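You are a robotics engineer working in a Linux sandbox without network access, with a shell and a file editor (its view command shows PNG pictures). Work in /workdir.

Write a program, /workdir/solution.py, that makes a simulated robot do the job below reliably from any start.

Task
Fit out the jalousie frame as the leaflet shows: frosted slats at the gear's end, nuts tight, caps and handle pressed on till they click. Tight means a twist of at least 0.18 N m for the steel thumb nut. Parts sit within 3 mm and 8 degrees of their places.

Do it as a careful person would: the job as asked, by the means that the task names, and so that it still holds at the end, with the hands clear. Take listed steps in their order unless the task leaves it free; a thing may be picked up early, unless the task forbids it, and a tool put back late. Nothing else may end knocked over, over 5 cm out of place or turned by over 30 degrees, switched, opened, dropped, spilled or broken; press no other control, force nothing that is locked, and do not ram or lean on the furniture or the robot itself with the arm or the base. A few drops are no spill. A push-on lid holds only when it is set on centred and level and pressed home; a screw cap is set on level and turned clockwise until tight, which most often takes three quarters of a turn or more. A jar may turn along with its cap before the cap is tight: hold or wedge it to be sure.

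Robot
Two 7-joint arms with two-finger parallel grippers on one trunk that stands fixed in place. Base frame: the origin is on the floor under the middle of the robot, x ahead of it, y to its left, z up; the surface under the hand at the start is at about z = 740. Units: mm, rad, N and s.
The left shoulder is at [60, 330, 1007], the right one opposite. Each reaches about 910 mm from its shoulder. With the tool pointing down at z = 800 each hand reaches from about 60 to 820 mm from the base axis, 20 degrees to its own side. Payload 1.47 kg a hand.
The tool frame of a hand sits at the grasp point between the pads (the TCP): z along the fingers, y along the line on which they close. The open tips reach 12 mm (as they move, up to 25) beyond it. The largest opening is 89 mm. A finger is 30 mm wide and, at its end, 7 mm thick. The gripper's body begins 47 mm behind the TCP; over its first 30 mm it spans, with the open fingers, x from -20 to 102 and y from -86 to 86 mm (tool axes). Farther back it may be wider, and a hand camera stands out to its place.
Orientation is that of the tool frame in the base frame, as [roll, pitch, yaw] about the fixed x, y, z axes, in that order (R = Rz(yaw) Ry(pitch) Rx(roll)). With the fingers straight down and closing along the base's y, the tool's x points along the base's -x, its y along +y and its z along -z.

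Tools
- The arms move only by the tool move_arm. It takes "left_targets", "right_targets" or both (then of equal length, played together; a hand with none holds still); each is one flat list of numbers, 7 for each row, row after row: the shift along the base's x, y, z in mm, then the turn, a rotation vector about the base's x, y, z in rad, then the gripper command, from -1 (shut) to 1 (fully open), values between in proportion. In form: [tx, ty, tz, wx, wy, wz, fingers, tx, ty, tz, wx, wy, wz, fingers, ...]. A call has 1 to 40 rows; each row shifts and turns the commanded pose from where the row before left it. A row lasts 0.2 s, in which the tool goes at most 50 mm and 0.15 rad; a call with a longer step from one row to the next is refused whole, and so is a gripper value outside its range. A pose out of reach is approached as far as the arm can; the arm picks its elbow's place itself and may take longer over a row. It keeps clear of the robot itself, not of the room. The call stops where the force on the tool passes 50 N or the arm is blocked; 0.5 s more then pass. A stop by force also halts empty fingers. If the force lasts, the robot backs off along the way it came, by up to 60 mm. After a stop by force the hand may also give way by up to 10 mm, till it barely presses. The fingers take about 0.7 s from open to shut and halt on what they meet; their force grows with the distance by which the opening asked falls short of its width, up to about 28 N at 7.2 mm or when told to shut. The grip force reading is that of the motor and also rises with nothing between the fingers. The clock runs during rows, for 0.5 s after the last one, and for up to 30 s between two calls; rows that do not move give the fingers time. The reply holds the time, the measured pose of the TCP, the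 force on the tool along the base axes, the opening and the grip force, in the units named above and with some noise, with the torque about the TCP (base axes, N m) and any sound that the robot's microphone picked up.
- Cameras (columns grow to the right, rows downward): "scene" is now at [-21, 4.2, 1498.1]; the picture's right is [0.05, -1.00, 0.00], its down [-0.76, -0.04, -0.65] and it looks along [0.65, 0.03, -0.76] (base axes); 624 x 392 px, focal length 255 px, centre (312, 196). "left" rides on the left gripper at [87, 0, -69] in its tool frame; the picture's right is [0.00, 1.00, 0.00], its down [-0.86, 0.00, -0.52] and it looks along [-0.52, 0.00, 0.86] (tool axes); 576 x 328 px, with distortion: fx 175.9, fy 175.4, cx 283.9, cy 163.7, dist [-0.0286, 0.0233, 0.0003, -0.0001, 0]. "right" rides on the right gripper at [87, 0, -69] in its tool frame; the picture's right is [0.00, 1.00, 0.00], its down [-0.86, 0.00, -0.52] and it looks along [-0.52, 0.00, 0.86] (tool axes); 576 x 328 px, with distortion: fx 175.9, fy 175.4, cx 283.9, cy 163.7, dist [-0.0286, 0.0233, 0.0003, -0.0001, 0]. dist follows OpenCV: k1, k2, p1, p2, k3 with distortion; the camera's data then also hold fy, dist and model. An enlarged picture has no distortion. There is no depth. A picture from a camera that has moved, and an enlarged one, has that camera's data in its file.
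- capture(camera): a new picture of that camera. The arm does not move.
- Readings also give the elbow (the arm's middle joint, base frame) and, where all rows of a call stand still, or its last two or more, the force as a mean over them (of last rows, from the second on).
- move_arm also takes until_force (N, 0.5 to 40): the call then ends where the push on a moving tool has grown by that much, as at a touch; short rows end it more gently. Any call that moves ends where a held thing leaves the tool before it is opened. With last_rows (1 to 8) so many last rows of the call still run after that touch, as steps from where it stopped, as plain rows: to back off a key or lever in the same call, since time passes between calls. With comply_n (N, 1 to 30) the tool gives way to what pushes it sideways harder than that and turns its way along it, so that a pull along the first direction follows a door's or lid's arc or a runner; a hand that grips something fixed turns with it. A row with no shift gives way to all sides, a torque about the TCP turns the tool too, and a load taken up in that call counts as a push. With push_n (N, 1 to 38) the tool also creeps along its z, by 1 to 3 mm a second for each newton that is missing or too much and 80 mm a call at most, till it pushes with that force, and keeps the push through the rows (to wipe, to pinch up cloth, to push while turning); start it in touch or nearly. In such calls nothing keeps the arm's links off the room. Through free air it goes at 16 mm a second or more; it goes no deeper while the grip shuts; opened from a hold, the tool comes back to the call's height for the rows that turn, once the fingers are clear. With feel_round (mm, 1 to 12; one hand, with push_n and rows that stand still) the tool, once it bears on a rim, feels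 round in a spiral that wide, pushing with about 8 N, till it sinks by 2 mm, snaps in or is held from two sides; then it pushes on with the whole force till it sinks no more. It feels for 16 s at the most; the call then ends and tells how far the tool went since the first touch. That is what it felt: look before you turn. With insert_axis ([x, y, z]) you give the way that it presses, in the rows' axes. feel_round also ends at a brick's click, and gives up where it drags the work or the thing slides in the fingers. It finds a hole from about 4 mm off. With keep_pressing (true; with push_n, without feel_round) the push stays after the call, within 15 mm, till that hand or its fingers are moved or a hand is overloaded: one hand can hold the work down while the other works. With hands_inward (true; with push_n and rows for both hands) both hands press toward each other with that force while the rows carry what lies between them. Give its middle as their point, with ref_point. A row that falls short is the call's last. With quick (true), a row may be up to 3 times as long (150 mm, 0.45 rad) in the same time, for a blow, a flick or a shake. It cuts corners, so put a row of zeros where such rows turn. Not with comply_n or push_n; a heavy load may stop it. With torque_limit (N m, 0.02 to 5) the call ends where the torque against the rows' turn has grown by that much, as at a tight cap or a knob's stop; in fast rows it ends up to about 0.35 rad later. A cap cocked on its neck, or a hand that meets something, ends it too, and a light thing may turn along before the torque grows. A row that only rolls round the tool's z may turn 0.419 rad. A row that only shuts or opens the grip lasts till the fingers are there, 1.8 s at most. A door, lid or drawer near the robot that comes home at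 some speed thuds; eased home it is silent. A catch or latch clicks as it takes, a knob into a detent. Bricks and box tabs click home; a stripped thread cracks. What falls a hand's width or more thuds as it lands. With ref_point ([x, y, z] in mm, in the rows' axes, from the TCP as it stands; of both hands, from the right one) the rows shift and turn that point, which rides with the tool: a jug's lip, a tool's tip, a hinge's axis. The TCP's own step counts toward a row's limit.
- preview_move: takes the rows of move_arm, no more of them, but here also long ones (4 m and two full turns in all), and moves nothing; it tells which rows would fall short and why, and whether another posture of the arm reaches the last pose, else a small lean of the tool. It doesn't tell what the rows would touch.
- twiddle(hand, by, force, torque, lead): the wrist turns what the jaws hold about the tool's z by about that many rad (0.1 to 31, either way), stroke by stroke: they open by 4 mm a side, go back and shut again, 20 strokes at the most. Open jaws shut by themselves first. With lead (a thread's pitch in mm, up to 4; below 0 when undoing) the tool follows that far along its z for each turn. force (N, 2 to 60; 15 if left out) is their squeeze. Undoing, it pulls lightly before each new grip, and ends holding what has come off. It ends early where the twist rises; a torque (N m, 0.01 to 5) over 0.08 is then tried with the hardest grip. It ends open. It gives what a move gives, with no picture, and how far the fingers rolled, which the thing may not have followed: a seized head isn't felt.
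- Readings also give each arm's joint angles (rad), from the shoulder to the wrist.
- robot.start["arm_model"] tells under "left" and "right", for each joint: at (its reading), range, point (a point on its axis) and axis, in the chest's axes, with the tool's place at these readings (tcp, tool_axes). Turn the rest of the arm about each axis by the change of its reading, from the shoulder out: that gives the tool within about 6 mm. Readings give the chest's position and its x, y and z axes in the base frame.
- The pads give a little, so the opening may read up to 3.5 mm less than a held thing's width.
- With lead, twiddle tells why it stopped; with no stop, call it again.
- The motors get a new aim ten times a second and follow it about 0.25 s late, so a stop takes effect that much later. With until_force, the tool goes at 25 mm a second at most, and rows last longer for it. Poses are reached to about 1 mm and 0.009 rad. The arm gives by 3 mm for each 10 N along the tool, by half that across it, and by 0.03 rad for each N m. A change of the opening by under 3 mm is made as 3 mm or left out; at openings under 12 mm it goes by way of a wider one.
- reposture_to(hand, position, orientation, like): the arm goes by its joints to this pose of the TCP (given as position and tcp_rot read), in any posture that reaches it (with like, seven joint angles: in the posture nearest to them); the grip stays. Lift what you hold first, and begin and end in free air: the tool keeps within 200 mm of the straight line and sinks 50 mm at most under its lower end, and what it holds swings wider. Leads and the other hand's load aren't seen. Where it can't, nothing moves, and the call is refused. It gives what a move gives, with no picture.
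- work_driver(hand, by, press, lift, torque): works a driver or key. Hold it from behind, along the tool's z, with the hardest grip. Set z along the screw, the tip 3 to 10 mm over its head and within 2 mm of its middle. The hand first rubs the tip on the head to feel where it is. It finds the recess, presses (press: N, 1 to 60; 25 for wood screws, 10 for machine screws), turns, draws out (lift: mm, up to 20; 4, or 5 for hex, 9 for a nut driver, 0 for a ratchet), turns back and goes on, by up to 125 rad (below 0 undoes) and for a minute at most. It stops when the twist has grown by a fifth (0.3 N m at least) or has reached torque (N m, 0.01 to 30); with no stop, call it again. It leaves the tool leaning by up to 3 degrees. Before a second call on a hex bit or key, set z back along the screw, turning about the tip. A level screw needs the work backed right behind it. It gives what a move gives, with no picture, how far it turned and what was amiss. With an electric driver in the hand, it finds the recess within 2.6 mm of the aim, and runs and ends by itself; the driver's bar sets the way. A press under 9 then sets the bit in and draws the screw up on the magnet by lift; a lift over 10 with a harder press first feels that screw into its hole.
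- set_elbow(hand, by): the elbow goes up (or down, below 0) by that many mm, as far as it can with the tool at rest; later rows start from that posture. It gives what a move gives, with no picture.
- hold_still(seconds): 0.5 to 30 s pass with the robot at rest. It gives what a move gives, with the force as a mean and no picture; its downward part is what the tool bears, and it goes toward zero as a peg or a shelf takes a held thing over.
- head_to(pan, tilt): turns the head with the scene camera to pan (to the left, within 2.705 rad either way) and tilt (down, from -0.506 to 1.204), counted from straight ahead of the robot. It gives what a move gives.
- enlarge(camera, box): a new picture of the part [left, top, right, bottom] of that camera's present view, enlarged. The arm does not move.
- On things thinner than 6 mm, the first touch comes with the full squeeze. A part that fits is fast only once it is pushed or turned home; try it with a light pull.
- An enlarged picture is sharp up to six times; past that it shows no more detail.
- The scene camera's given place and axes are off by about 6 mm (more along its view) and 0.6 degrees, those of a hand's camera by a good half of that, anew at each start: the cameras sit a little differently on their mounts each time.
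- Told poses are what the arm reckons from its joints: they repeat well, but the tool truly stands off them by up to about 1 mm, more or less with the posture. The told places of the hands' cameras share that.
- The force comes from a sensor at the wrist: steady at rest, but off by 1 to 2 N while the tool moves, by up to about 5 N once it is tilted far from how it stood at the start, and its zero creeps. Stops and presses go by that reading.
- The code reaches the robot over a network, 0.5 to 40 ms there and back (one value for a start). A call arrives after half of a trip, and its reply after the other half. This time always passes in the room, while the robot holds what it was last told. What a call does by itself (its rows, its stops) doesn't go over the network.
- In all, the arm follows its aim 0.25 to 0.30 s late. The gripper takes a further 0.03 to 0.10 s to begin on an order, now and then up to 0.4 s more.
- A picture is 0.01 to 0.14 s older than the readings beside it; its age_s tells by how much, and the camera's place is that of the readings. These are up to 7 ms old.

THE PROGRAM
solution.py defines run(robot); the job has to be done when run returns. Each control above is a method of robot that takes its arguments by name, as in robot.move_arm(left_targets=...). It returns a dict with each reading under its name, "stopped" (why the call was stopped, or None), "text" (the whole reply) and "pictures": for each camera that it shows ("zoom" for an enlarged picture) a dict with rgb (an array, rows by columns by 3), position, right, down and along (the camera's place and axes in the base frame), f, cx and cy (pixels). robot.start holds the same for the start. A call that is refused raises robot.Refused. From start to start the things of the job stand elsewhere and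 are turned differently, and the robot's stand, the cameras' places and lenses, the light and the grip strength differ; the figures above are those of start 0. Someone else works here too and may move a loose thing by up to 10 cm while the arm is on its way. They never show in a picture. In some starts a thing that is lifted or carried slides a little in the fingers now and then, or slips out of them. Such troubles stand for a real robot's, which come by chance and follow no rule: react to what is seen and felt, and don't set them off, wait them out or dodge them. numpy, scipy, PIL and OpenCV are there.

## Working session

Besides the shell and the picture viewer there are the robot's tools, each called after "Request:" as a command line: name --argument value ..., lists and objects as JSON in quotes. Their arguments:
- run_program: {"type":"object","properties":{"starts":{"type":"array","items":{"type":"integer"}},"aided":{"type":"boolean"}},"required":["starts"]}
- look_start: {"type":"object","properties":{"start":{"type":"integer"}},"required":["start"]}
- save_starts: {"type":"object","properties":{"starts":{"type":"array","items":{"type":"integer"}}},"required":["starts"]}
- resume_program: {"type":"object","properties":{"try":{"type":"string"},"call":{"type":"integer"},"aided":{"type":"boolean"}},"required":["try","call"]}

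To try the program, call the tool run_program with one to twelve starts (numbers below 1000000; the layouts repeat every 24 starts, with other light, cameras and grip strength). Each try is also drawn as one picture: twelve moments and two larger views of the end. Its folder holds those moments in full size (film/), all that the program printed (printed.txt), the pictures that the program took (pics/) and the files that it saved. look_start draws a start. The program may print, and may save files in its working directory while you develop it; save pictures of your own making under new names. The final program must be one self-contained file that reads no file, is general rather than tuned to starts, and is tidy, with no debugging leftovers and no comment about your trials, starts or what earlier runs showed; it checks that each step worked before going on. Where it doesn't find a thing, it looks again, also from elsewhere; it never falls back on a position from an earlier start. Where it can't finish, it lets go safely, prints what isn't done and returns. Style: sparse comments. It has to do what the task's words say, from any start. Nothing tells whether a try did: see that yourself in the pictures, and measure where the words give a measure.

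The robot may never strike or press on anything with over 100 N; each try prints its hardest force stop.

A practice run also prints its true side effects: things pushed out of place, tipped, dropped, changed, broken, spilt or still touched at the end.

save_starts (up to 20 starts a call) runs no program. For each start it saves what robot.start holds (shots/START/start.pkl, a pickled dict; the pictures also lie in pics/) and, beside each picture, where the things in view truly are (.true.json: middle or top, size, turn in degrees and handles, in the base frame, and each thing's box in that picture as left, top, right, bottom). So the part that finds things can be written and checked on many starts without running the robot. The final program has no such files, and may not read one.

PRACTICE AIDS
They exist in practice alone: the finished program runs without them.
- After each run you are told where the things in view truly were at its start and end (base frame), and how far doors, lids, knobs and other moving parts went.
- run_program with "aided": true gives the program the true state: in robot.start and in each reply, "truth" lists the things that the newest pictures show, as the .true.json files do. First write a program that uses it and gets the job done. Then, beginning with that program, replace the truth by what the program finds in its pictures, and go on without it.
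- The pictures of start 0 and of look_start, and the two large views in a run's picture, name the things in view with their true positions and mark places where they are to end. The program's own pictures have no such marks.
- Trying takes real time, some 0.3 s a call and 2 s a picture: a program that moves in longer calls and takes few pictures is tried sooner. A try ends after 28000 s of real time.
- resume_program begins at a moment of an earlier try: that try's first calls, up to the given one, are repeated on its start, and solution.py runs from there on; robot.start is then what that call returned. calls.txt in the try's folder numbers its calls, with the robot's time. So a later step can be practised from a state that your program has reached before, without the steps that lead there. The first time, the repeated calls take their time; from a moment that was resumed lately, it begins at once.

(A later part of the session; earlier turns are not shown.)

```bash
cd /workdir && cat src/p4_plan.py
```

```text
# Planning

class Part:
    def __init__(self, kind, X, score=1.0, frosted=False):
        self.kind, self.shape, self.X, self.score, self.frosted = kind, FINE[kind], X, score, frosted
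        self.fitted = self.fast = False
        self.turned = self.misses = 0

    @property
    def place(self):
        return self.X[:3, 3]

    @property
    def points(self):
        return out_of(self.X, self.shape.cloud())

    @property
    def top(self):
        return self.points[:, 2].max()

    @property
    def tilt(self):
        return angle(self.X[:3, 2], EZ)

    def off(self, G):
        """How far the part is from G: sideways, upward and in attitude."""
        twist = angle(self.X[:3, 2], G[:3, 2])
        if self.kind not in ROUND:
            twist = max(twist, np.arccos(min(abs(self.X[:3, 0] @ G[:3, 0]), 1)))
        return norm((self.place - G[:3, 3])[:2]), self.place[2] - G[2, 3], twist

    def runs_into(self, shape, X):
        return (shape.distance(into(X, out_of(self.X, 0.7 * self.shape.cloud()))) < 0).mean() > 0.12


def gap(shape, X, points, limit=40.0):
    """The least distance from a shape to the points, up to a limit."""
    lo, hi = shape.bounds()
    P = into(X, points)
    P = P[((P > lo - limit) & (P < hi + limit)).all(1)]
    return min(limit, shape.distance(P).min()) if len(P) else limit


@functools.lru_cache(None)
def hand_corners(width):
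    return np.array([c for box in hand_shape(width).boxes for c in itertools.product(*zip(*box))])


def headroom(T, width):
    return (T[..., 2, :3] @ hand_corners(width).T).min(-1) + T[..., 2, 3] - TABLE


def arm_gap(arm, q, points):
    """The least distance from wrist and forearm to the points and the table."""
    T, pivots, _ = arm.forward(q)
    balls = np.vstack([np.linspace(pivots[3], pivots[5], 6), T[:3, 3] - np.outer([205, 255], T[:3, 2])])
    points = points[points[:, 2] > balls[:, 2].min() - 110]
    return min([balls[:, 2].min() - TABLE] + [norm(points - ball).min() for ball in balls if len(points)]) - 62


# Where the pads hold a part: middle, closing axis, width, depths behind the tips, cost.
GRIPS = {
    'slat': [((0, y, z), EX, 5, (depth,), abs(y) / 60 + cost) for y in range(-90, 91, 30)
             for z, depth, cost in ((20, 20, 0), (26, 14, 1.5))],
    'bar': [((x, 0, 1), EY, 18, (4,), abs(x) / 40) for x in (0, -60, 60)],
    'cap': [((0, 0, 1), EX, 15, (6, 4), 0), ((0, 0, 4), EX, 15, (4,), 0.8), ((0, 0, 0), EZ, 18, (4,), 3)],
    'spindle': [((0, 0, -2), EX, 18, (6, 4), 0), ((0, 0, 16), EX, 8, (7, 4), 1.5), ((0, 0, 0), EZ, 56, (3,), 4)],
    'housing': [((0, 0, 6), turn(yaw * DEG * EZ)[0], 34, (8, 5), 0) for yaw in range(0, 180, 15)],
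    'nut': [((0, 0, 11), EX, 25, (4, 7), 0), ((0, 0, -6), EX, 15, (5,), 2), ((0, 0, 0), EZ, 32, (5,), 3)],
    'handle': [((0, 0, -2), EY, 16, (5,), 0), ((0, 0, 8.5), EX, 48, (4, 2.5), 0.3), ((0, 0, -9), EX, 16, (4,), 2),
               ((0, 0, 0), EZ, 32, (4,), 3)],
}
STEEPEST = {'slat': 55, 'bar': 30, 'cap': 75, 'spindle': 75, 'housing': 35, 'nut': 1, 'handle': 75}
USABLE_REACH = 641.0


class Grasp:
    """A way to hold a kind of part: tool is the tool's pose in the part's frame."""

    def __init__(self, tool, middle, width, cost):
        self.tool, self.middle, self.width, self.cost = tool, middle, width, cost
        self.lean = angle(tool[:3, 2], -EZ)


class Move:
    """The tool at T with joint angles q, the fingers opening by slack."""

    def __init__(self, cost, T, q, slack):
        self.cost, self.T, self.q, self.slack = cost, T, q, slack


@functools.lru_cache(None)
def grasps(kind):
    found = []
    for middle, axis, width, depths, cost in GRIPS[kind]:
        middle, by_ends = np.array(middle, float), axis[2] > 0
        spots = [(side, depth, 0.3 * rank + (side / 10) ** 2) for rank, depth in enumerate(depths)
                 for side in (0, -7, 7)] + [(side, depths[-1], abs(side) - 8.5) for side in (-12.5, -11, 11, 12.5)]
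        leans = range(-175, 181, 5) if kind not in LONG and np.abs(axis).max() > 0.99 else range(-60, 61, 5)
        for c, lean in itertools.product((axis, -axis)[:1 + by_ends], (0,) if by_ends and kind in ROUND else leans):
            z = turn(c * lean * DEG) @ (EY if by_ends else -EZ)
            R = np.c_[np.cross(c, z), c, z]
            for side, depth, price in spots:
                tool = pose(middle - R @ [side, 0, tip_reach(width) - depth], R)
                if gap(hand_shape(width + 6), tool, FINE[kind].cloud(), 3) > 1.5:
                    found.append(Grasp(tool, middle, width, cost + price))
    return found


def spun(X, kind):
    """The poses in which a part looks the same as at X."""
    if kind in ROUND and abs(X[2, 2]) < 0.99:
        X = X @ pose(R=turn(np.arctan2(-X[2, 0], X[2, 1]) * EZ))
    return [X @ pose(R=turn(yaw * DEG * EZ)) for yaw in range(0, 360, 15 if kind in ROUND else 180)]


def strain(arm, T, width):
    """What reach and tilt cost for a stack of tool poses."""
    stretch = arm.stretch(T)
    cost = (np.maximum(stretch - 610, 0) / 25) ** 2 + (np.arccos(np.clip(-T[:, 2, 2], -1, 1)) / 0.9) ** 2
    possible = (stretch < USABLE_REACH) & (headroom(T, width) > 0.4) & (np.abs(T[:, 2, 1]) < 0.45)
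    return np.where(possible, cost + 6 * np.abs(T[:, 2, 1]), np.inf)


def posture(arm, T, points):
    """Joint angles that hold the tool at T clear of everything, or None."""
    q = arm.solve(T)
    if q is not None and arm.slack(q) > 0.12 and q[3] < 2.9 and abs(q[2]) < 0.9 and arm_gap(arm, q, points) > 8:
        return q


class Planner:
    """Chooses grasps among the given obstacle points."""

    def __init__(self, points):
        self.points, self.rated = points, {}

    def rate(self, arm, T, width, slacks, own):
        key = (arm.side, width, slacks, *np.round(T[:3].ravel() * 50))
        if key not in self.rated:
            near = self.points[norm(self.points - T[:3, 3]) < 230]
            room = lambda w: min(gap(hand_shape(w), T, near, 8), 2.5 * headroom(T, w))
            cramped = lambda room: np.inf if room < 1 else (8 - room) ** 2 / 20
            shut = room(width)
            costs = [(cramped(min(shut, room(width + s))) + 6 / s + s / 60, s) for s in slacks
                     if shut > 1 and (own is None or gap(hand_shape(width + s), T, own, 3) > 1.5)]
            cost, slack = min(costs + [(np.inf, 0)])
            q = posture(arm, T, self.points) if cost < np.inf else None
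            cost += np.inf if q is None else (q[6] / 3) ** 2 + (max(q[3] - 2.6, 0) / 0.3) ** 2 + q[2] ** 2
            self.rated[key] = cost, q, slack
        return self.rated[key]

    def cheapest(self, arm, costs, T, width, slacks, budget=60.0, own=None):
        """The best Move to one of the tool poses T, or None."""
        best = None
        for i in np.argsort(costs):
            if costs[i] + 0.9 >= budget:
                break
            more, q, slack = self.rate(arm, T[i], width, slacks, own)
            if costs[i] + more < budget:
                budget = costs[i] + more
                best = Move(budget, T[i], q, slack)
        return best

    def plan(self, arm, part, goals, steepest=180, rough=False):
        """The best (cost, grasp, pick, place) that takes the part to one of the goals (cost, pose), or None.

        A rough plan counts on the closing pads turning the part into line.
        """
        kind, own = part.kind, np.vstack([part.points - rise * EZ for rise in (0, 10, 20)])
        skews = [(0, np.eye(3))]
        if kind == 'slat':
            skews += [(abs(a) / 2, turn(part.X[:3, 1] * a * DEG)) for a in (-6, -3, 3, 6)]
        elif rough:
            skews += [(abs(a) / 4, turn(a * DEG * EZ)) for a in (-24, -12, 12, 24)]
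        extras, starts = map(np.array, zip(*[(c, X) for c, _ in skews for X in spun(part.X, kind)]))
        twists = np.repeat([pose(R=Q) for _, Q in skews], len(starts) // len(skews), 0)
        prices, ends = map(np.array, zip(*[(c, X) for c, G in goals for X in spun(G, kind)]))
        options = []
        for g in (g for g in grasps(kind) if g.lean < steepest * DEG + 1e-3):
            middles = starts[:, :3, :3] @ g.middle + starts[:, :3, 3]
            A = twists @ starts @ g.tool
            A[:, :3, 3] += middles - np.einsum('nij,nj->ni', twists[:, :3, :3], middles)
            a = extras + strain(arm, A, g.width)
            if a.min() < np.inf:
                b = prices + strain(arm, ends @ g.tool, g.width)
                options.append((g.cost + a.min() + b.min(), g, a, A, b))
        best, bound, patience = None, 60.0, 60
        for floor, g, a, A, b in sorted(options, key=lambda o: o[0]):
            patience -= best is not None
            if floor + 2 > bound or not patience:
                break
            pick = self.cheapest(arm, a, A, g.width, (26, 18, 12, 7), bound - g.cost - b.min() - 0.7, own)
            place = pick and self.cheapest(arm, b, ends @ g.tool, g.width, (11, 6), bound - g.cost - pick.cost)
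            if place:
                bound = g.cost + pick.cost + place.cost
                best = bound, g, pick, place
        return best


def raised(arm, T, z):
    """T lifted to height z at least, and drawn in as far as the reach asks."""
    limit = max(arm.stretch(T), 625)
    U = moved(T, max(z - T[2, 3], 0) * EZ)
    while arm.stretch(U) > limit + 0.01:
        U = moved(U, 3 * unit((arm.shoulder - U[:3, 3] + 247 * U[:3, 2]) * [1, 1, 0]))
    return U


def free_room(arm, q, points):
    """The least distance from the arm and its load to anything."""
    T, width = arm.forward(q)[0], round(arm.width)
    room = min(gap(hand_shape(width), T, points), headroom(T, width), arm_gap(arm, q, points))
    if arm.part:
        X = T @ arm.hold
        room = min(room, gap(arm.part.shape, X, points), lowest(arm.part.kind, X) - TABLE)
    return room


def passable(arm, q0, q1, points):
    count = int(np.abs(q1 - q0).max() / 0.07) + 3
    return all(free_room(arm, q, points) > 22 for q in np.linspace(q0, q1, count))
```

```bash
cd /workdir && cat src/p5_scene.py
```

```text
# Moving about and finding things

SPANS = {'slat': 430, 'bar': 380, 'housing': 190, 'cap': 140, 'spindle': 150, 'nut': 140, 'handle': 150}
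LIKELY, SURE, CERTAIN = 0.2, 0.45, 0.55
# Where a rack and a board hold the long parts.
STORES = [('slat', 'rack', (x, 0, 49.5)) for x in SLOTS] + [('bar', 'board', (0, y, 20.5)) for y in (26, 78)]


class Scene:
    """The robot and what it knows of the things on the table."""

    def __init__(self, robot):
        self.link = Link(robot)
        self.arms = self.left, self.right = Arm(self.link, 'left'), Arm(self.link, 'right')
        self.head, self.optics, self.lens = *camera_of(robot.start['pictures']['scene']), Lens()
        self.fixtures, self.parts, self.doubts = {}, [], []

    @property
    def frame(self):
        return self.fixtures['frame'][1]

    def other(self, arm):
        return self.right if arm is self.left else self.left

    def solids(self, without=None):
        return list(self.fixtures.values()) + [(part.shape, part.X) for part in self.parts if part is not without]

    def obstacles(self, without=None):
        return np.vstack([out_of(X, shape.cloud()) for shape, X in self.solids(without)] + [np.zeros(3)])

    def heights(self, P):
        """The height of what stands firm under each point."""
        z = np.full(len(P), TABLE)
        for shape, X in list(self.fixtures.values()) + [(part.shape, part.X) for part in self.parts if part.fitted]:
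            q = into(X, P)[:, :2]
            for lo, hi in shape.boxes if shape is not LEAFLET else ():
                z = np.maximum(z, (X[2, 3] + hi[2]) * ((q > lo[:2]) & (q < hi[:2])).all(1))
        return z

    def travel(self, arm, T, q):
        """Takes the tool to T, over whatever stands in between."""
        points, home = self.obstacles(arm.part), arm.solve(arm.home)
        for z, by_home in ((870, False), (910, False), (960, False), (1030, False), (1030, True)):
            A, B = raised(arm, arm.aim, z), raised(arm, T, z)
            qa, qb = arm.solve(A, arm.joints) if z > arm.aim[2, 3] else arm.joints, arm.solve(B, q)
            stops = [qa, home, qb] if by_home else [qa, qb]
            if qa is not None and qb is not None and all(passable(arm, a, b, points) for a, b in zip(stops, stops[1:])):
                break
        else:
            raise Trouble('there is no free way')
        stopped = (z > arm.aim[2, 3] and arm.line(A) or by_home and arm.jump(arm.home, home)
                   or arm.jump(B, qb) or z > T[2, 3] and arm.line(T, 15))
        if stopped:
            raise Trouble(stopped)

    def park(self, arm):
        if norm(arm.X[:3, 3] - arm.home[:3, 3]) > 20:
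            try:
                self.travel(arm, arm.home, arm.solve(arm.home))
            except Trouble:
                if arm.line(raised(arm, arm.aim, 980), 10, until_force=15) or arm.jump(arm.home, arm.solve(arm.home)):
                    raise

    def overview(self, target, span):
        """A scene picture about span mm wide."""
        picture = self.link.enlarge('scene', self.optics, into(self.head, np.array(target, float)), span)
        return Photo(picture, self.lens, self.left.bulk() + self.right.bulk())

    def look(self, arm, target, offset, span, yaws=(0, -40, 40, -90, 90, -140, 140)):
        """A hand picture about span mm wide, from about offset (outward, leftward, up) of the target."""
        self.park(self.other(arm))
        if arm.width < 80:
            arm.open_to(89)
        out = unit((target - arm.shoulder) * [1, 1, 0])
        points, options = self.obstacles(), []
        for back, up, yaw, lean in itertools.product(range(0, 281, 40), (0, 40, 90), yaws, (31, 15, 0, 45, -15)):
            eye = target + (offset[0] - back) * out + offset[1] * np.cross(EZ, out) + (offset[2] + up) * EZ
            R = pointing(np.arctan2(out[1], out[0]) + yaw * DEG, lean * DEG)
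            T, ray = pose(eye - R @ LENS_AT, R), unit(target - eye) @ R
            if arm.stretch(T) < 630 and abs(ray[1]) < 0.6 and -0.62 < ray[0] < 0.1:
                options.append((back / 40 + up / 40 + abs(yaw - yaws[0]) / 60 + 2 * angle(ray, LENS_ALONG), T))
        for _, T in sorted(options, key=lambda o: o[0])[:150]:
            q = posture(arm, T, points)
            if q is not None and free_room(arm, q, points) > 28:
                self.travel(arm, T, q)
                return arm.photo(target, span)
        raise Trouble('there is no place to look from')

    def find_frame(self):
        for span in (1050, 1500, 800):
            photo = self.overview([700, 50, 800], span)
            turns = [(turn(yaw * DEG * EZ), TABLE) for yaw in np.arange(-12, 13, 1.5)]
            F = Sheet([photo], [670, 40, 775], span / 5, 3, 300).search([(BARE_FRAME, np.eye(4))], turns)[0][1]
            F = refine(BARE_FRAME, F, [photo], [8, 8, 0.1], [0.01, 0.01, 0.05], (9, 6, 4, 3))
            if agreement(BARE_FRAME, F, [photo]) > 0.25:
                self.fixtures['frame'] = FRAME, pose(F[:3, 3], turn(rotvec(F[:3, :3]) * EZ))
                self.find_leaflet(photo)
                return photo
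        raise Trouble('the frame is not to be seen')

    def find_leaflet(self, photo):
        leans = [(self.frame[:3, :3] @ turn(yaw * DEG * EZ) @ turn(0.5 * EY), TABLE) for yaw in range(-20, 21, 2)]
        sheet = Sheet([photo], out_of(self.frame, 210 * EX), [60, 120], 3, 620)
        X = sheet.search([(LEAFLET, np.eye(4))], leans)[0][1]
        self.fixtures['leaflet'] = LEAFLET, refine(LEAFLET, X, [photo], [8, 8, 0.5], 0.03, (9, 6, 4, 3))

    def calibrate(self, arm, height):
        """Finds the frame as this arm reckons it, and how its camera sits. Tells whether that worked."""
        middle, photos = out_of(self.frame, np.array([0, 15.0 * arm.sign, 35])), []
        for offset, yaws in (((0, 0, 30), (0,)), ((-110, 0, 0), (140, 110, 90)), ((-110, 0, 0), (-140, -110, -90)),
                             ((-60, 120, -10), (60, 30)), ((-60, -120, -10), (-60, -30))):
            with contextlib.suppress(Trouble):
                photos.append(self.look(arm, middle, offset + height * EZ, 620, yaws))
        if len(photos) < 3:
            return False
        arm.lens.error[:] = 0
        turns = [(turn(yaw * DEG * EZ) @ self.frame[:3, :3], TABLE) for yaw in range(-3, 4)]
        F = Sheet(photos[:1], self.frame[:3, 3] + 35 * EZ, 30, 2, 300).search([(BARE_FRAME, np.eye(4))], turns)[0][1]
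        for shape, reaches in ((BARE_FRAME, (14, 12, 9, 7, 5, 4)), (FRAME, (3, 3, 2, 2, 2, 2))):
            F = refine(shape, F, photos, [10, 10, 0.3], [1e-4, 1e-4, 0.03], reaches, lens=arm.lens)
        arm.frame = F
        arm.lens.balance(photos, F)
        self.note('calibrate', arm.side, agreement(FRAME, F, photos), F[:3, 3], arm.lens.error, arm.lens.grey)
        return agreement(FRAME, F, photos) > 0.5

    def get_bearings(self):
        """Finds the frame, and by it the errors of the three cameras."""
        for arm in self.arms:
            self.park(arm)
        photo = self.find_frame()
        for arm in self.arms:
            if not any(self.calibrate(arm, height) for height in (260, 220, 310)):
                raise Trouble(f'the {arm.side} camera does not make out the frame')
        seen, F = self.frame, self.right.frame
        self.fixtures['frame'] = FRAME, F
        self.lens.error[3:] = rotvec(swing(into(photo.told, seen[:3, 3]), into(photo.told, F[:3, 3])))
        refine(BARE_FRAME, F, [photo], 0.1, 1e-4, (12, 9, 7, 5, 4, 3, 3), lens=self.lens)
        self.lens.balance([photo], F)
        self.find_leaflet(photo)

    def lacks(self, kind, score=SURE):
        return sum(part.kind == kind and part.score > score for part in self.parts) < COUNTS[kind]

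    def doubt(self, kind, place):
        """How often such a part was looked for here in vain."""
        return sum(k == kind and norm((P - place)[:2]) < 20 for k, P in self.doubts)

    def identify(self, kind, photos, near, within):
        """Lists a part of this kind near a pose, if it explains the picture better than what is listed."""
        photos = squarest(photos, near[:3, 3])
        blockers = list(self.fixtures.values()) + [(p.shape, p.X) for p in self.parts if p.fitted or p.kind in LONG]
        score, X = pinpoint(kind, photos, near, self.heights, blockers, within)
        part = Part(kind, X, score * 0.5 ** self.doubt(kind, X[:3, 3]), kind == 'slat' and frosted(X, photos, blockers))
        if kind != 'slat':
            part.score *= min(1, photos[0].shows(part.points, blockers).mean() / 0.6)
        twins = [p for p in self.parts if part.runs_into(p.shape, p.X) or p.runs_into(part.shape, X)]
        beaten = any(p.fitted or p.score >= part.score for p in twins)
        self.note('  identify', kind, round(score, 2), round(part.score, 2), X[:3, 3], round(part.tilt / DEG), part.frosted, beaten)
        absurd = X[0, 3] < 280 or abs(X[1, 3]) > 700 or any(part.runs_into(*f) for f in self.fixtures.values())
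        if part.score > LIKELY and not beaten and not absurd:
            self.parts = [p for p in self.parts if p not in twins] + [part]
            spare = sorted((p for p in self.parts if p.kind == kind), key=lambda p: -p.score)[COUNTS[kind]:]
            self.parts = [p for p in self.parts if p not in spare]

    def find_fixtures(self, photos, middle, half):
        """Finds the board and the rack, unless they are still where they were."""
        blockers = [self.fixtures['frame'], self.fixtures['leaflet']]
        filled = SLOTS * (not any(part.kind == 'slat' and part.fitted for part in self.parts))
        for name, shape, model in (('board', BOARD, BOARD), ('rack', RACK, rack_shape(3, filled))):
            if name not in self.fixtures or agreement(model, self.fixtures[name][1], photos, blockers) < SURE:
                score, X = locate(model, photos, middle, half, blockers)
                self.note('fixture', name, round(score, 2), X[:3, 3], rotvec(X[:3, :3])[2] / DEG)
                if score > SURE:
                    self.fixtures[name] = shape, X

    def scan(self, photos, middle, half, on_frame=False):
        """Lists the missing parts that pictures from one viewpoint show in an area."""
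        for kind, name, place in STORES:
            if name in self.fixtures and self.lacks(kind):
                near = self.fixtures[name][1] @ pose(place)
                if all(norm(part.place - near[:3, 3]) > 25 for part in self.parts):
                    self.identify(kind, photos, near, 12 * (kind == 'bar'))
        known = lambda: [(BOARD_TRIM if shape is BOARD else shape, X) for shape, X in self.fixtures.values()
                         if shape is not FRAME or not on_frame] + [
                            (part.shape, part.X) for part in self.parts if part.score > CERTAIN or part.kind in LONG]
        if self.lacks('bar'):
            sheet = Sheet(photos, middle + 10 * EZ, half, 1.6, 130, known())
            for _, X in distinct(sheet.search([(FINE['bar'], np.eye(4))], attitudes('bar', TABLE), 3), 10, 20):
                if self.lacks('bar'):
                    self.identify('bar', photos, self.landed(X, sheet.eye), 25)
        sheet = Sheet(photos, middle, half, 1.5, 0, known())
        for _, place in sheet.clutter()[:80]:
            near = self.landed(pose(place), sheet.eye)
            ray = np.array([along_ray(near, sheet.eye, near[2, 3] + z)[:3, 3] for z in range(-12, 48, 4)])
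            if all(gap(part.shape, part.X, ray) > 12 for part in self.parts if part.score > CERTAIN):
                around = near[:3, 3] + np.mgrid[-20:21:2, -20:21:2, 0:1].reshape(3, -1).T
                rgb = colours(around, squarest(photos, near[:3, 3]), known())
                for kind in COUNTS:
                    if kind not in LONG and self.lacks(kind, CERTAIN) and hues(kind, rgb).mean() > 0.03:
                        self.identify(kind, photos, near, 45 if kind == 'housing' else 32)

    def landed(self, X, eye):
        """X moved along the line of sight to just above what lies below."""
        ray = np.array([along_ray(X, eye, TABLE + z)[:3, 3] for z in range(84, 11, -2)])
        return pose(ray[np.argmax(ray[:, 2] < self.heights(ray) + 13)], X[:3, :3])

    def nearer(self, part, arm):
        """The arm, unless the part lies beyond it."""
        near = norm((part.place - arm.shoulder)[:2]) < 740 or part.place[1] * arm.sign > 0
        return arm if near else self.other(arm)

    def confirm(self):
        """Takes a close look at the doubtful parts. Tells whether all of them are real."""
        count = len(self.parts)
        for part in [p for p in self.parts if p.score < (LIKELY if p.kind == 'slat' else CERTAIN)]:
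            with contextlib.suppress(Trouble):
                self.examine(self.nearer(part, self.right), part)
        return len(self.parts) == count

    def survey(self):
        """Brings the list of parts up to date with the scene camera."""
        for arm in self.arms:
            self.park(arm)
        tiles = [self.overview(out_of(self.frame, np.array([x, y, 0])), 520)
                 for x in (-290, -20, 240) for y in (-520, -190, 150, 480)]
        middle, half = out_of(self.frame, np.array([-20, -20, 0])), np.array([400, 675])
        self.find_fixtures(tiles, middle, half)
        tiles += [self.overview(X[:3, 3], 520) for shape, X in self.fixtures.values() if shape in (BOARD, RACK)]

        def gone(part):
            tile, others = squarest(tiles, part.place), self.solids(part)
            return tile[0].shows(part.points, others).mean() > 0.4 and merit(part.kind, part.X, tile, others) < 0.25

        self.parts = [part for part in self.parts if part.fitted or not gone(part)]
        for _ in range(3):
            self.scan(tiles, middle, half)
            self.note('survey', *['\n      %s %.2f %s t%.0f %s' % (p.kind, p.score, p.place, p.tilt / DEG, 'F' * p.frosted)
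                                  for p in self.parts if not p.fitted])
            if self.confirm():
                break

    def search(self):
        """Surveys the table. For what is still missing, the hand cameras sweep it."""
        self.survey()
        spots = [out_of(self.frame, np.array([x, y, 0])) for x in (-280, -40, 200) for y in (-480, -160, 160, 480)]
        last = self.doubts[-1][1] if self.doubts else self.frame[:3, 3]
        for spot in sorted(spots, key=lambda spot: norm(spot - last)):
            if any(map(self.lacks, COUNTS)):
                with contextlib.suppress(Trouble):
                    photo = self.look(self.left if spot[1] > 0 else self.right, spot, (-20, 0, 380), 620)
                    if len(self.fixtures) < 4:
                        self.find_fixtures([photo], spot, 230)
                    self.scan([photo], spot, 230, on_frame=True)
                    self.confirm()

    def examine(self, arm, part):
        """Finds a part's exact pose from two close pictures, or strikes it off the list."""
        kind, doubt = part.kind, self.doubt(part.kind, part.place)
        side = (110 if part.place[1] < arm.shoulder[1] else -110) * (-1) ** (doubt + part.misses)
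        photos = [self.look(arm, part.place, offset, SPANS[kind])
                  for offset in ((-10 - 60 * (doubt % 3), 0, 230), (-50, side, 220))]
        others = self.solids(part)
        part.score, X = pinpoint(kind, photos, part.X, self.heights, others)
        self.dump('examine', photos, near=part.X, X=X, kind=kind, score=part.score, part=self.parts.index(part))
        self.note('examine', kind, round(part.score, 2), X[:3, 3], X[:3, 3] - part.place, round(angle(X[:3, 2], EZ) / DEG, 1))
        if (part.score < (0.33 if doubt else 0.4) or any(Part(kind, X).runs_into(*solid) for solid in others)
                or kind == 'slat' and frosted(X, photos, others) != part.frosted):
            self.doubts.append((kind, part.place))
            self.parts = [p for p in self.parts if p is not part and (p.fitted or not p.kind == kind == 'slat')]
            raise Trouble(f'the {kind} is not where it was')
        part.X = X @ pose(R=turn(np.pi * EX * (kind in LONG and X[2, 2] < 0)))
        part.score = max(part.score, CERTAIN + 0.01)
```

```bash
cd /workdir && cat src/p6_job.py
```

```text
# The job

# Heights over the table: of a part's middle when it is home, and of the top of what takes it.
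SEATS = {'slat': 51.3, 'bar': 44.5, 'cap': 58, 'spindle': 36, 'housing': 33.5, 'nut': 41.3, 'handle': 65}
MOUTHS = {'slat': 72, 'bar': 62, 'cap': 62, 'spindle': 20, 'housing': 64, 'nut': 40, 'handle': 64}
LYING = {'cap': 90, 'nut': 76, 'spindle': 90, 'handle': 112}
# The tilts and rolls at which an overturned part, once let go, falls the better way.
TOPPLING = {'cap': [(105, 0), (115, 0), (122, 0)], 'nut': [(95, 0), (105, 0), (115, 0)], 'handle': [(125, 0), (140, 0)],
            'housing': [(15, 0), (25, 0), (30, 90), (45, 90), (58, 90), (68, 90)]}
CLICKING = ('cap', 'handle')
THREAD, TIGHT, PRESS = 6.0, 0.3, 44


class Job(Scene):
    def __init__(self, robot):
        super().__init__(robot)
        self.rack_pulled = False

    def take(self, arm, part, grasp, pick):
        """Grips a part, after a last look from just above."""
        height = part.top + 30 - TABLE - headroom(pick.T, grasp.width)
        hover = raised(arm, pick.T, pick.T[2, 3] + height)
        self.travel(arm, hover, pick.q)
        photo, others = arm.photo(part.place, 0.85 * SPANS[part.kind]), self.solids(part)
        X = refine(part.shape, part.X, [photo], [2, 2, 0.2], [0.005, 0.005, 0.03], (3, 2, 1.5, 1, 1), others)
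        score = merit(part.kind, X, [photo], others)
        self.note('hover', round(score, 2), X[:3, 3] - part.place, rotvec(X[:3, :3] @ part.X[:3, :3].T) / DEG)
        if score < (0.3 if part.misses else 0.62 * part.score):
            raise Trouble(f'the {part.kind} has moved')
        T, part.X = X @ inverse(part.X) @ pick.T, X
        arm.open_to(grasp.width + pick.slack)
        stopped = arm.line(moved(T, (height - 24) * EZ), 12) or arm.line(T, 3, until_force=4)
        if not stopped or norm(arm.X[:3, 3] - T[:3, 3]) < 2.5:
            arm.open_to(0)
            self.note('grip', arm.width, grasp.width, arm.X[:3, 3] - T[:3, 3], arm.force)
            if -5 < arm.width - grasp.width < min(1 + grasp.width / 15, 3) and arm.width > 2.5:
                arm.part, arm.grasp, arm.pick, arm.gripped = part, grasp, pick, min(arm.width, grasp.width)
                arm.hold = moved(inverse(grasp.tool), (T[:3, 3] - arm.X[:3, 3]) @ T[:3, :3] * [1, 0, 1])
                pick.T = arm.X
                return
            arm.open_to(grasp.width + pick.slack)
        arm.line(hover, 10)
        raise Trouble(f'the {part.kind} was missed')

    def lift(self, arm):
        arm.part.fast, arm.part.turned = False, 0
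        stopped = arm.shift(15 * EZ, 5) or arm.line(raised(arm, arm.aim, arm.aim[2, 3] + 60), 12)
        if stopped:
            raise Trouble(stopped)

    def release(self, arm, slack):
        arm.part.X, arm.part = arm.X @ arm.hold, None
        arm.open_to(arm.grasp.width + slack)
        arm.shift(-22 * arm.aim[:3, 2], 8)
        arm.line(raised(arm, arm.aim, arm.aim[2, 3] + 38), 15)

    def view(self, arm, kind, place):
        """A picture of a part at the hand. A slat shows its face only to the scene camera."""
        return self.overview(place, 420) if kind == 'slat' else arm.photo(place, SPANS[kind])

    def check_hold(self, arm):
        """Sees how the part really lies in the fingers. Returns the picture."""
        part, slat = arm.part, arm.part.kind == 'slat'
        photo = self.view(arm, part.kind, (arm.X @ arm.hold)[:3, 3] - 15 * EZ)
        T, others = arm.X, self.solids(part)
        X = moved(T @ arm.hold, self.frame_error(arm, photo) * slat)
        pads = out_of(X, arm.grasp.middle)
        level = np.c_[np.cross(T[:3, 1], EZ), T[:3, 1], EZ]
        twists = (0, *np.outer((-1, 1), (0.04, 0.08, 0.12, 0.17, 0.22, 0.28)).ravel()) if slat else (0, -0.15, 0.15)
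        slides = list(itertools.product((0,), (0, 4, 9, 15, 21), twists))
        tried = []
        for along, sag, twist in slides + [(along, 0, 0) for along in (-12, -8, -4, 4, 8, 12)]:
            Q = turn(T[:3, 1] * twist)
            Y = pose(pads + Q @ (X[:3, 3] - pads) + level @ [along, 0, -sag], Q @ X[:3, :3])
            Y = refine(part.shape, Y, [photo], [1, 0.7, 2], [0.015, 0.06, 0.015], (4, 3, 2, 1.5, 1, 1), others, axes=level)
            tried.append((merit(part.kind, Y, [photo], others) - 0.04 * bool(along or sag or twist), Y))
        score, Y = best_first(tried)[0]
        shift, twist = Y[:3, 3] - X[:3, 3], rotvec(Y[:3, :3] @ X[:3, :3].T) @ T[:3, 1]
        self.note('held', round(score, 2), shift, round(twist / DEG, 1), arm.width)
        self.dump('held', [photo], T=T, X=X, Y=Y, kind=part.kind, score=score)
        twist *= abs(twist) > (0.7 if slat else 3) * DEG
        if slat:
            shift = level @ (shift @ level * [abs(shift @ level[:, 0]) > 2.2, 0, abs(shift[2]) > 2.2])
        if score > 0.3:
            arm.hold = inverse(T) @ pose((T @ arm.hold)[:3, 3] + shift, turn(T[:3, 1] * twist) @ X[:3, :3])
        return photo

    def frame_error(self, arm, photo):
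        """How far the frame seems to lie from where this arm reckons it."""
        others = [(part.shape, arm.X @ arm.hold if part is arm.part else part.X) for part in self.parts]
        play = 2 if photo.lens is self.lens else 0.7
        F = refine(FRAME, arm.frame, [photo], [play, play, 0.1], [1e-4, 1e-4, 0.001], (3, 2.5, 2, 1.5, 1, 1), others)
        return (F[:3, 3] - arm.frame[:3, 3]) * [1, 1, 0]

    def insert(self, arm, place):
        """Lowers the held part into its seat by feel."""
        kind, goal = arm.part.kind, place.T @ inverse(arm.grasp.tool)
        up, entry = goal[:3, 2], TABLE + MOUTHS[kind] - lowest(kind, goal)
        hover = raised(arm, place.T, place.T[2, 3] + entry + 22)
        self.travel(arm, hover, place.q)
        for _ in range(3):
            photo = self.check_hold(arm)
            error = self.frame_error(arm, arm.photo(goal[:3, 3], SPANS[kind]) if kind == 'slat' else photo)
            G = moved(goal, error)
            T = G @ inverse(arm.hold)
            left = lambda: ((arm.X @ arm.hold)[:3, 3] - G[:3, 3]) @ up
            enough = entry - 5 if kind in CLICKING else THREAD + 2.5 if kind == 'nut' else 3
            arm.line(moved(T, (entry + 3) * up), 5, wait=1)
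            for stage in range(5):
                if stage in (2, 4):
                    arm.rows([np.zeros(6)] * 2, push_n=8, feel_round=3, insert_axis=(-up).tolist())
                else:
                    arm.shift(-(left() + 4) * up, 2 if left() > 20 else 1.2, until_force=4 if stage == 0 else 8)
                self.note('down', stage, error, (arm.X @ arm.hold)[:3, 3] - G[:3, 3], arm.force, arm.width)
                if left() < enough:
                    return
            arm.shift((entry + 4 - left()) * up, 4)
            arm.line(hover, 6)
        raise Trouble(f'the {kind} does not go in')

    def tighten(self, arm):
        """Runs the held nut down. One that binds early is cocked, and is undone again."""
        nut = arm.part
        for _ in range(4):
            reply = self.link.call('twiddle', hand=arm.side, by=15, force=15, torque=TIGHT, lead=1.0)
            nut.turned += reply['fingers rolled']
            self.note('twiddle', nut.turned, arm.X[:3, 3], reply['stopped'])
            if reply['stopped']:
                break
        if 'torque' in (reply['stopped'] or ''):
            nut.fast = (arm.X @ arm.hold)[2, 3] < TABLE + SEATS['nut'] + THREAD / 2 + 1
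            if not nut.fast:
                self.link.call('twiddle', hand=arm.side, by=-min(nut.turned + 4, 31), force=30, lead=-1.0)
        arm.aim = arm.X

    def press(self, arm, part, shunned):
        """Presses on a part's top with shut fingertips, not in a pose that has failed. Returns the pose."""
        top = np.r_[part.place[:2], part.top]
        leans = [(pointing(yaw * DEG, lean * DEG), min(lean * 1.3, 13))
                 for yaw in range(0, 360, 15) for lean in range(0, 56, 5)]
        T = np.array([pose(top - R @ [-side, 0, tip_reach(0)], R) for R, side in leans])
        costs = 3 * strain(arm, T, 0) + sum(5 * (T[:, :3, 0] @ U[:3, 0] > 0.8) for U in shunned)
        push = Planner(self.obstacles(part)).cheapest(arm, costs, T, 0, (2,))
        if not push:
            raise Trouble(f'there is no way to press the {part.kind}')
        arm.open_to(0)
        self.travel(arm, raised(arm, push.T, push.T[2, 3] + 32), push.q)
        arm.line(moved(push.T, 8 * EZ), 12, wait=3)
        self.note('press', push.T[:3, 2], push.T[:3, 0], arm.stretch(push.T))
        part.fast = arm.bear_down(PRESS, push.T[2, 3] - 9)
        arm.line(moved(push.T, 12 * EZ), 5)
        arm.line(raised(arm, arm.aim, arm.aim[2, 3] + 40), 20)
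        arm.open_to(50)
        return push.T

    def inspect(self, arm, part, G):
        """Sees where a part is that should be at G."""
        if norm(arm.X[:3, 3] - G[:3, 3]) < 170:
            photo, others = self.view(arm, part.kind, G[:3, 3]), self.solids(part)
            error, play = self.frame_error(arm, photo), [0.15, 0.15 + (part.kind == 'slat'), 2]
            fits = [refine(part.shape, moved(G, error + rise * EZ), [photo], play, [0.01, 0.01, 0.03], (2, 1.5, 1, 1),
                           others) for rise in (0, 3, 6, 10)]
            score, X = best_first([(merit(part.kind, X, [photo], others), moved(X, -error)) for X in fits])[0]
            self.dump('check', [photo], G=G, X=X, kind=part.kind, score=score)
            self.note('check', round(score, 2), X[:3, 3] - G[:3, 3], rotvec(X[:3, :3] @ G[:3, :3].T) / DEG)
            if score > SURE and abs(X[2, 3] - G[2, 3]) < (4 if part.kind in CLICKING and not part.fast else 2.2):
                part.X = X
                return
        self.examine(arm, part)

    def secure(self, arm, part, G):
        """Checks a part at its seat and presses it on if it is to click. Tells whether it is home."""
        pressed = []
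        while True:
            self.inspect(arm, part, G)
            aside, rise, twist = part.off(G)
            if aside > 2.9 or rise > 7 or twist > 6 * DEG:
                return False
            if part.kind not in CLICKING or part.fast or len(pressed) == 3:
                return rise < 2.8 and (part.fast or part.kind not in CLICKING + ('nut',))
            pressed.append(self.press(arm, part, pressed))

    def set_down(self, arm, place):
        goal = place.T @ inverse(arm.grasp.tool)
        self.travel(arm, raised(arm, place.T, place.T[2, 3] + 40), place.q)
        self.check_hold(arm)
        T = goal @ inverse(arm.hold)
        arm.line(moved(T, 6 * EZ), 10, wait=1)
        arm.line(moved(T, -5 * EZ), 1, until_force=2.5)
        self.note('set down', arm.X[:3, 3] - T[:3, 3])
        self.release(arm, place.slack)

    def patch(self, part, arms):
        """A free spot on the table within easy reach of the arms."""
        points, room = self.obstacles(part)[:, :2], 150 if part.kind == 'bar' else 100
        spots = [out_of(self.frame, np.array([x, y, 0]))[:2]
                 for x in range(-300, 0, 20) for y in range(-560, 400, 20) if x < -180 or abs(y) > 200]
        effort = lambda p: max(abs(norm(p - arm.shoulder[:2]) - 520) + abs(p[1] - arm.shoulder[1]) / 4 for arm in arms)
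        return max(spots, key=lambda p: min(norm(points - p).min(), room) - effort(p) / 5)

    def rests(self, planner, part, mover, fitter, goals):
        """Lists of goals (cost, pose) on the table from which the fitter can go on, the best list first."""
        kind, patch = part.kind, self.patch(part, (mover, fitter))

        def around(tilt, roll=0):
            span = 360 if tilt % 180 else 1 if kind in ROUND else 180
            return [(0, laid(kind, patch, turn(yaw * DEG * EZ) @ tilted(tilt, roll), TABLE)) for yaw in range(0, span, 30)]

        def onward(poses, goals, steepest):
            plans = [(planner.plan(fitter, Part(kind, X), goals, steepest), X) for _, X in poses]
            return [(found[0], X) for found, X in plans if found]

        if goals and kind != 'slat':
            if kind != 'spindle' or part.tilt < 0.3:
                yield around(0) if kind in ROUND else onward(around(0), goals, STEEPEST[kind])
            if kind == 'nut':
                yield onward(around(LYING[kind]), around(0), 180)
            elif kind in LYING:
                yield onward(around(LYING[kind]), goals, STEEPEST[kind])
            if kind in TOPPLING and part.tilt > (1 if kind == 'housing' else 2.4):
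                yield [(rank, X) for rank, way in enumerate(TOPPLING[kind]) for _, X in around(*way)]
        if kind != 'slat' and (not goals or norm(patch - part.place[:2]) > 60):
            yield around(*min(RESTING[kind], key=lambda rest: abs(rest[0] * DEG - part.tilt)))

    def choose(self, part, fitter, mover, goals):
        """A plan that takes the part to a goal, or else nearer to that, and whether it does the first."""
        planner = Planner(self.obstacles(part))
        found = goals and mover is fitter and planner.plan(fitter, part, goals, STEEPEST[part.kind])
        if found:
            return found, True
        for rests in filter(None, self.rests(planner, part, mover, fitter, goals)):
            found = planner.plan(mover, part, rests) or planner.plan(mover, part, rests, rough=True)
            if found:
                return found, False
        return None, False

    def pull_rack(self, arm, slats):
        """Draws the rack a little nearer by its nearest slat."""
        slat = min(slats, key=lambda part: norm(part.place - arm.shoulder))
        self.examine(arm, slat)
        found = Planner(self.obstacles(slat)).plan(arm, slat, [(0, slat.X)], 20)
        if self.rack_pulled or not found:
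            raise Trouble('a slat is out of reach')
        self.take(arm, slat, *found[1:3])
        self.rack_pulled, before = True, arm.X[:3, 3]
        arm.shift(38 * slat.X[:3, 0] * np.sign(into(slat.X, arm.shoulder)[0]), 2, until_force=25)
        shift = (arm.X[:3, 3] - before) * [0.9, 0.9, 0]
        self.note('pulled', shift, arm.force)
        self.fixtures['rack'] = RACK, moved(self.fixtures['rack'][1], shift)
        for part in slats:
            part.X = moved(part.X, shift)
        self.release(arm, found[2].slack)

    def advance(self, arm, part, goals):
        """Takes a part to its seat, or else lays it ready for that. With no goals it is only cleared away."""
        kind, mover = part.kind, self.nearer(part, arm)
        self.examine(mover, part)
        found, final = self.choose(part, arm, mover, goals)
        if not found:
            return self.make_room(mover, part, goals)
        cost, grasp, pick, place = found
        self.note('plan', kind, mover.side, 'final' if final else 'stage', 'cost %.1f leans %.0f/%.0f w %d slack %d/%d' % (cost, angle(pick.T[:3, 2], -EZ) / DEG, angle(place.T[:3, 2], -EZ) / DEG, grasp.width, pick.slack, place.slack), into(grasp.tool, grasp.middle), grasp.middle, place.T[:3, 3], place.T[:3, 2])
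        self.take(mover, part, grasp, pick)
        if not final:
            self.lift(mover)
            return self.set_down(mover, place)
        aside, rise, _ = part.off(goals[0][1])
        # A light pull tells whether a part on its seat has already taken hold.
        if aside < 3 and kind in CLICKING + ('nut',) and not part.fast and arm.shift(4 * EZ, 0.5, until_force=4):
            part.fast = kind in CLICKING
        else:
            self.lift(arm)
            clicks = self.link.clicks
            self.insert(arm, place)
            part.fast = kind in CLICKING and self.link.clicks > clicks
        if kind == 'nut':
            self.tighten(arm)
        self.release(arm, place.slack)

    def make_room(self, arm, part, goals):
        loose = [p for p in self.parts if not p.fitted and (p.kind == 'slat') == (part.kind == 'slat')]
        crowd = [p for p in loose if p is not part and gap(p.shape, p.X, part.points, 90) < 90]
        if part.kind == 'slat':
            self.pull_rack(arm, loose)
        elif crowd and goals:
            self.advance(arm, min(crowd, key=lambda p: gap(p.shape, p.X, part.points, 90)), None)
        else:
            raise Trouble(f'there is no way to grip the {part.kind}')

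    def recover(self):
        """Frees the hands after a mishap. What is still held goes back to where it was taken."""
        for arm in self.arms:
            arm.aim, arm.gripped, part = arm.X, 0, arm.part
            if part:
                if arm.width > 2.5 and free_room(arm, arm.joints, self.obstacles(part)) > 8:
                    with contextlib.suppress(Trouble):
                        self.travel(arm, raised(arm, arm.pick.T, arm.pick.T[2, 3] + 65), arm.pick.q)
                        arm.line(moved(arm.pick.T, 50 * EZ), 5)
                    arm.shift((TABLE - lowest(part.kind, arm.X @ arm.hold) - 3) * EZ, 2, until_force=4)
                lost = arm.width < 2.5
                self.release(arm, 8)
                if lost:
                    part.X = laid(part.kind, part.place, part.X[:3, :3], self.heights(part.points).max())

    def fetch(self, kind, frosted, G):
        """The loose part to use for the seat G."""
        for _ in range(2):
            if self.lacks(kind):
                self.search()
            loose = [p for p in self.parts if p.kind == kind and p.frosted == frosted and not p.fitted]
            if loose:
                return min(loose, key=lambda p: norm(p.place - G[:3, 3]) + 300 * p.tilt + 999 * (p.score < SURE))
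            self.doubts.clear()
            self.parts = [p for p in self.parts if p.fitted or p.kind != kind]
        raise Trouble(f'the {kind} is nowhere to be seen')

    def fit(self, arm, kind, x, y):
        G = arm.frame @ pose([x, y, SEATS[kind]], turn((kind == 'handle') * np.pi / 2 * EZ))
        goals, part = [(0, G)], None
        if kind == 'slat':
            # At the edge of reach a slat may go in leaning.
            mouth = moved(G, (TABLE + MOUTHS[kind] - 6 - G[2, 3]) * EZ)
            goals += [(3 + a, mouth @ pose(R=turn(-a * DEG * EY)) @ pose([0, 0, 27.5])) for a in (2, 4, 6, 8)]
        for _ in range(14):
            if part not in self.parts:
                part = self.fetch(kind, kind == 'slat' and x < 0, G)
            strays = [p for p in self.parts if p is not part and not p.fitted and p.misses < 3 and (
                gap(FINE[kind], G, p.points) < 10 or (np.abs(into(self.frame, p.place)[:2]) < [140, 160]).all())]
            busy = (strays + [part])[0]
            try:
                if strays:
                    self.advance(self.right, busy, None)
                elif part.off(G)[0] < 15 and self.secure(arm, part, G):
                    part.X, part.fitted = G, True
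                    return
                else:
                    self.advance(arm, part, goals)
            except Trouble as trouble:
                print(f'Trying again: {trouble}.')
                busy.misses += 1
                self.recover()
                if busy.misses % 2 == 0 or busy not in self.parts:
                    self.search()
        raise Trouble(f'the {kind} could not be fitted')


def run(robot):
    job = Job(robot)
    left, right = job.arms
    steps = [(left, 'slat', x, 0) for x in ROWS]
    steps += [(arm, 'bar', 0, arm.sign * PIN_Y) for arm in (right, left)]
    steps += [(arm, 'cap', x, arm.sign * PIN_Y) for arm in (right, left) for x in (90, -90)]
    steps += [(right, kind, GEAR[0] + x, GEAR[1])
              for kind, x in (('spindle', 0), ('housing', 0), ('nut', STUD_X), ('nut', -STUD_X), ('handle', 0))]
    try:
        job.get_bearings()
        job.search()
        while steps:
            job.note('=====', steps[0][0].side, *steps[0][1:])
            job.fit(*steps[0])
            steps.pop(0)
        print('The jalousie is fitted out.')
    except Trouble as trouble:
        print(f'Stopped: {trouble}. Not done: {", ".join(step[1] for step in steps)}.')
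    with contextlib.suppress(Trouble):
        job.recover()
    for arm in job.arms:
        with contextlib.suppress(Trouble):
            job.park(arm)
```

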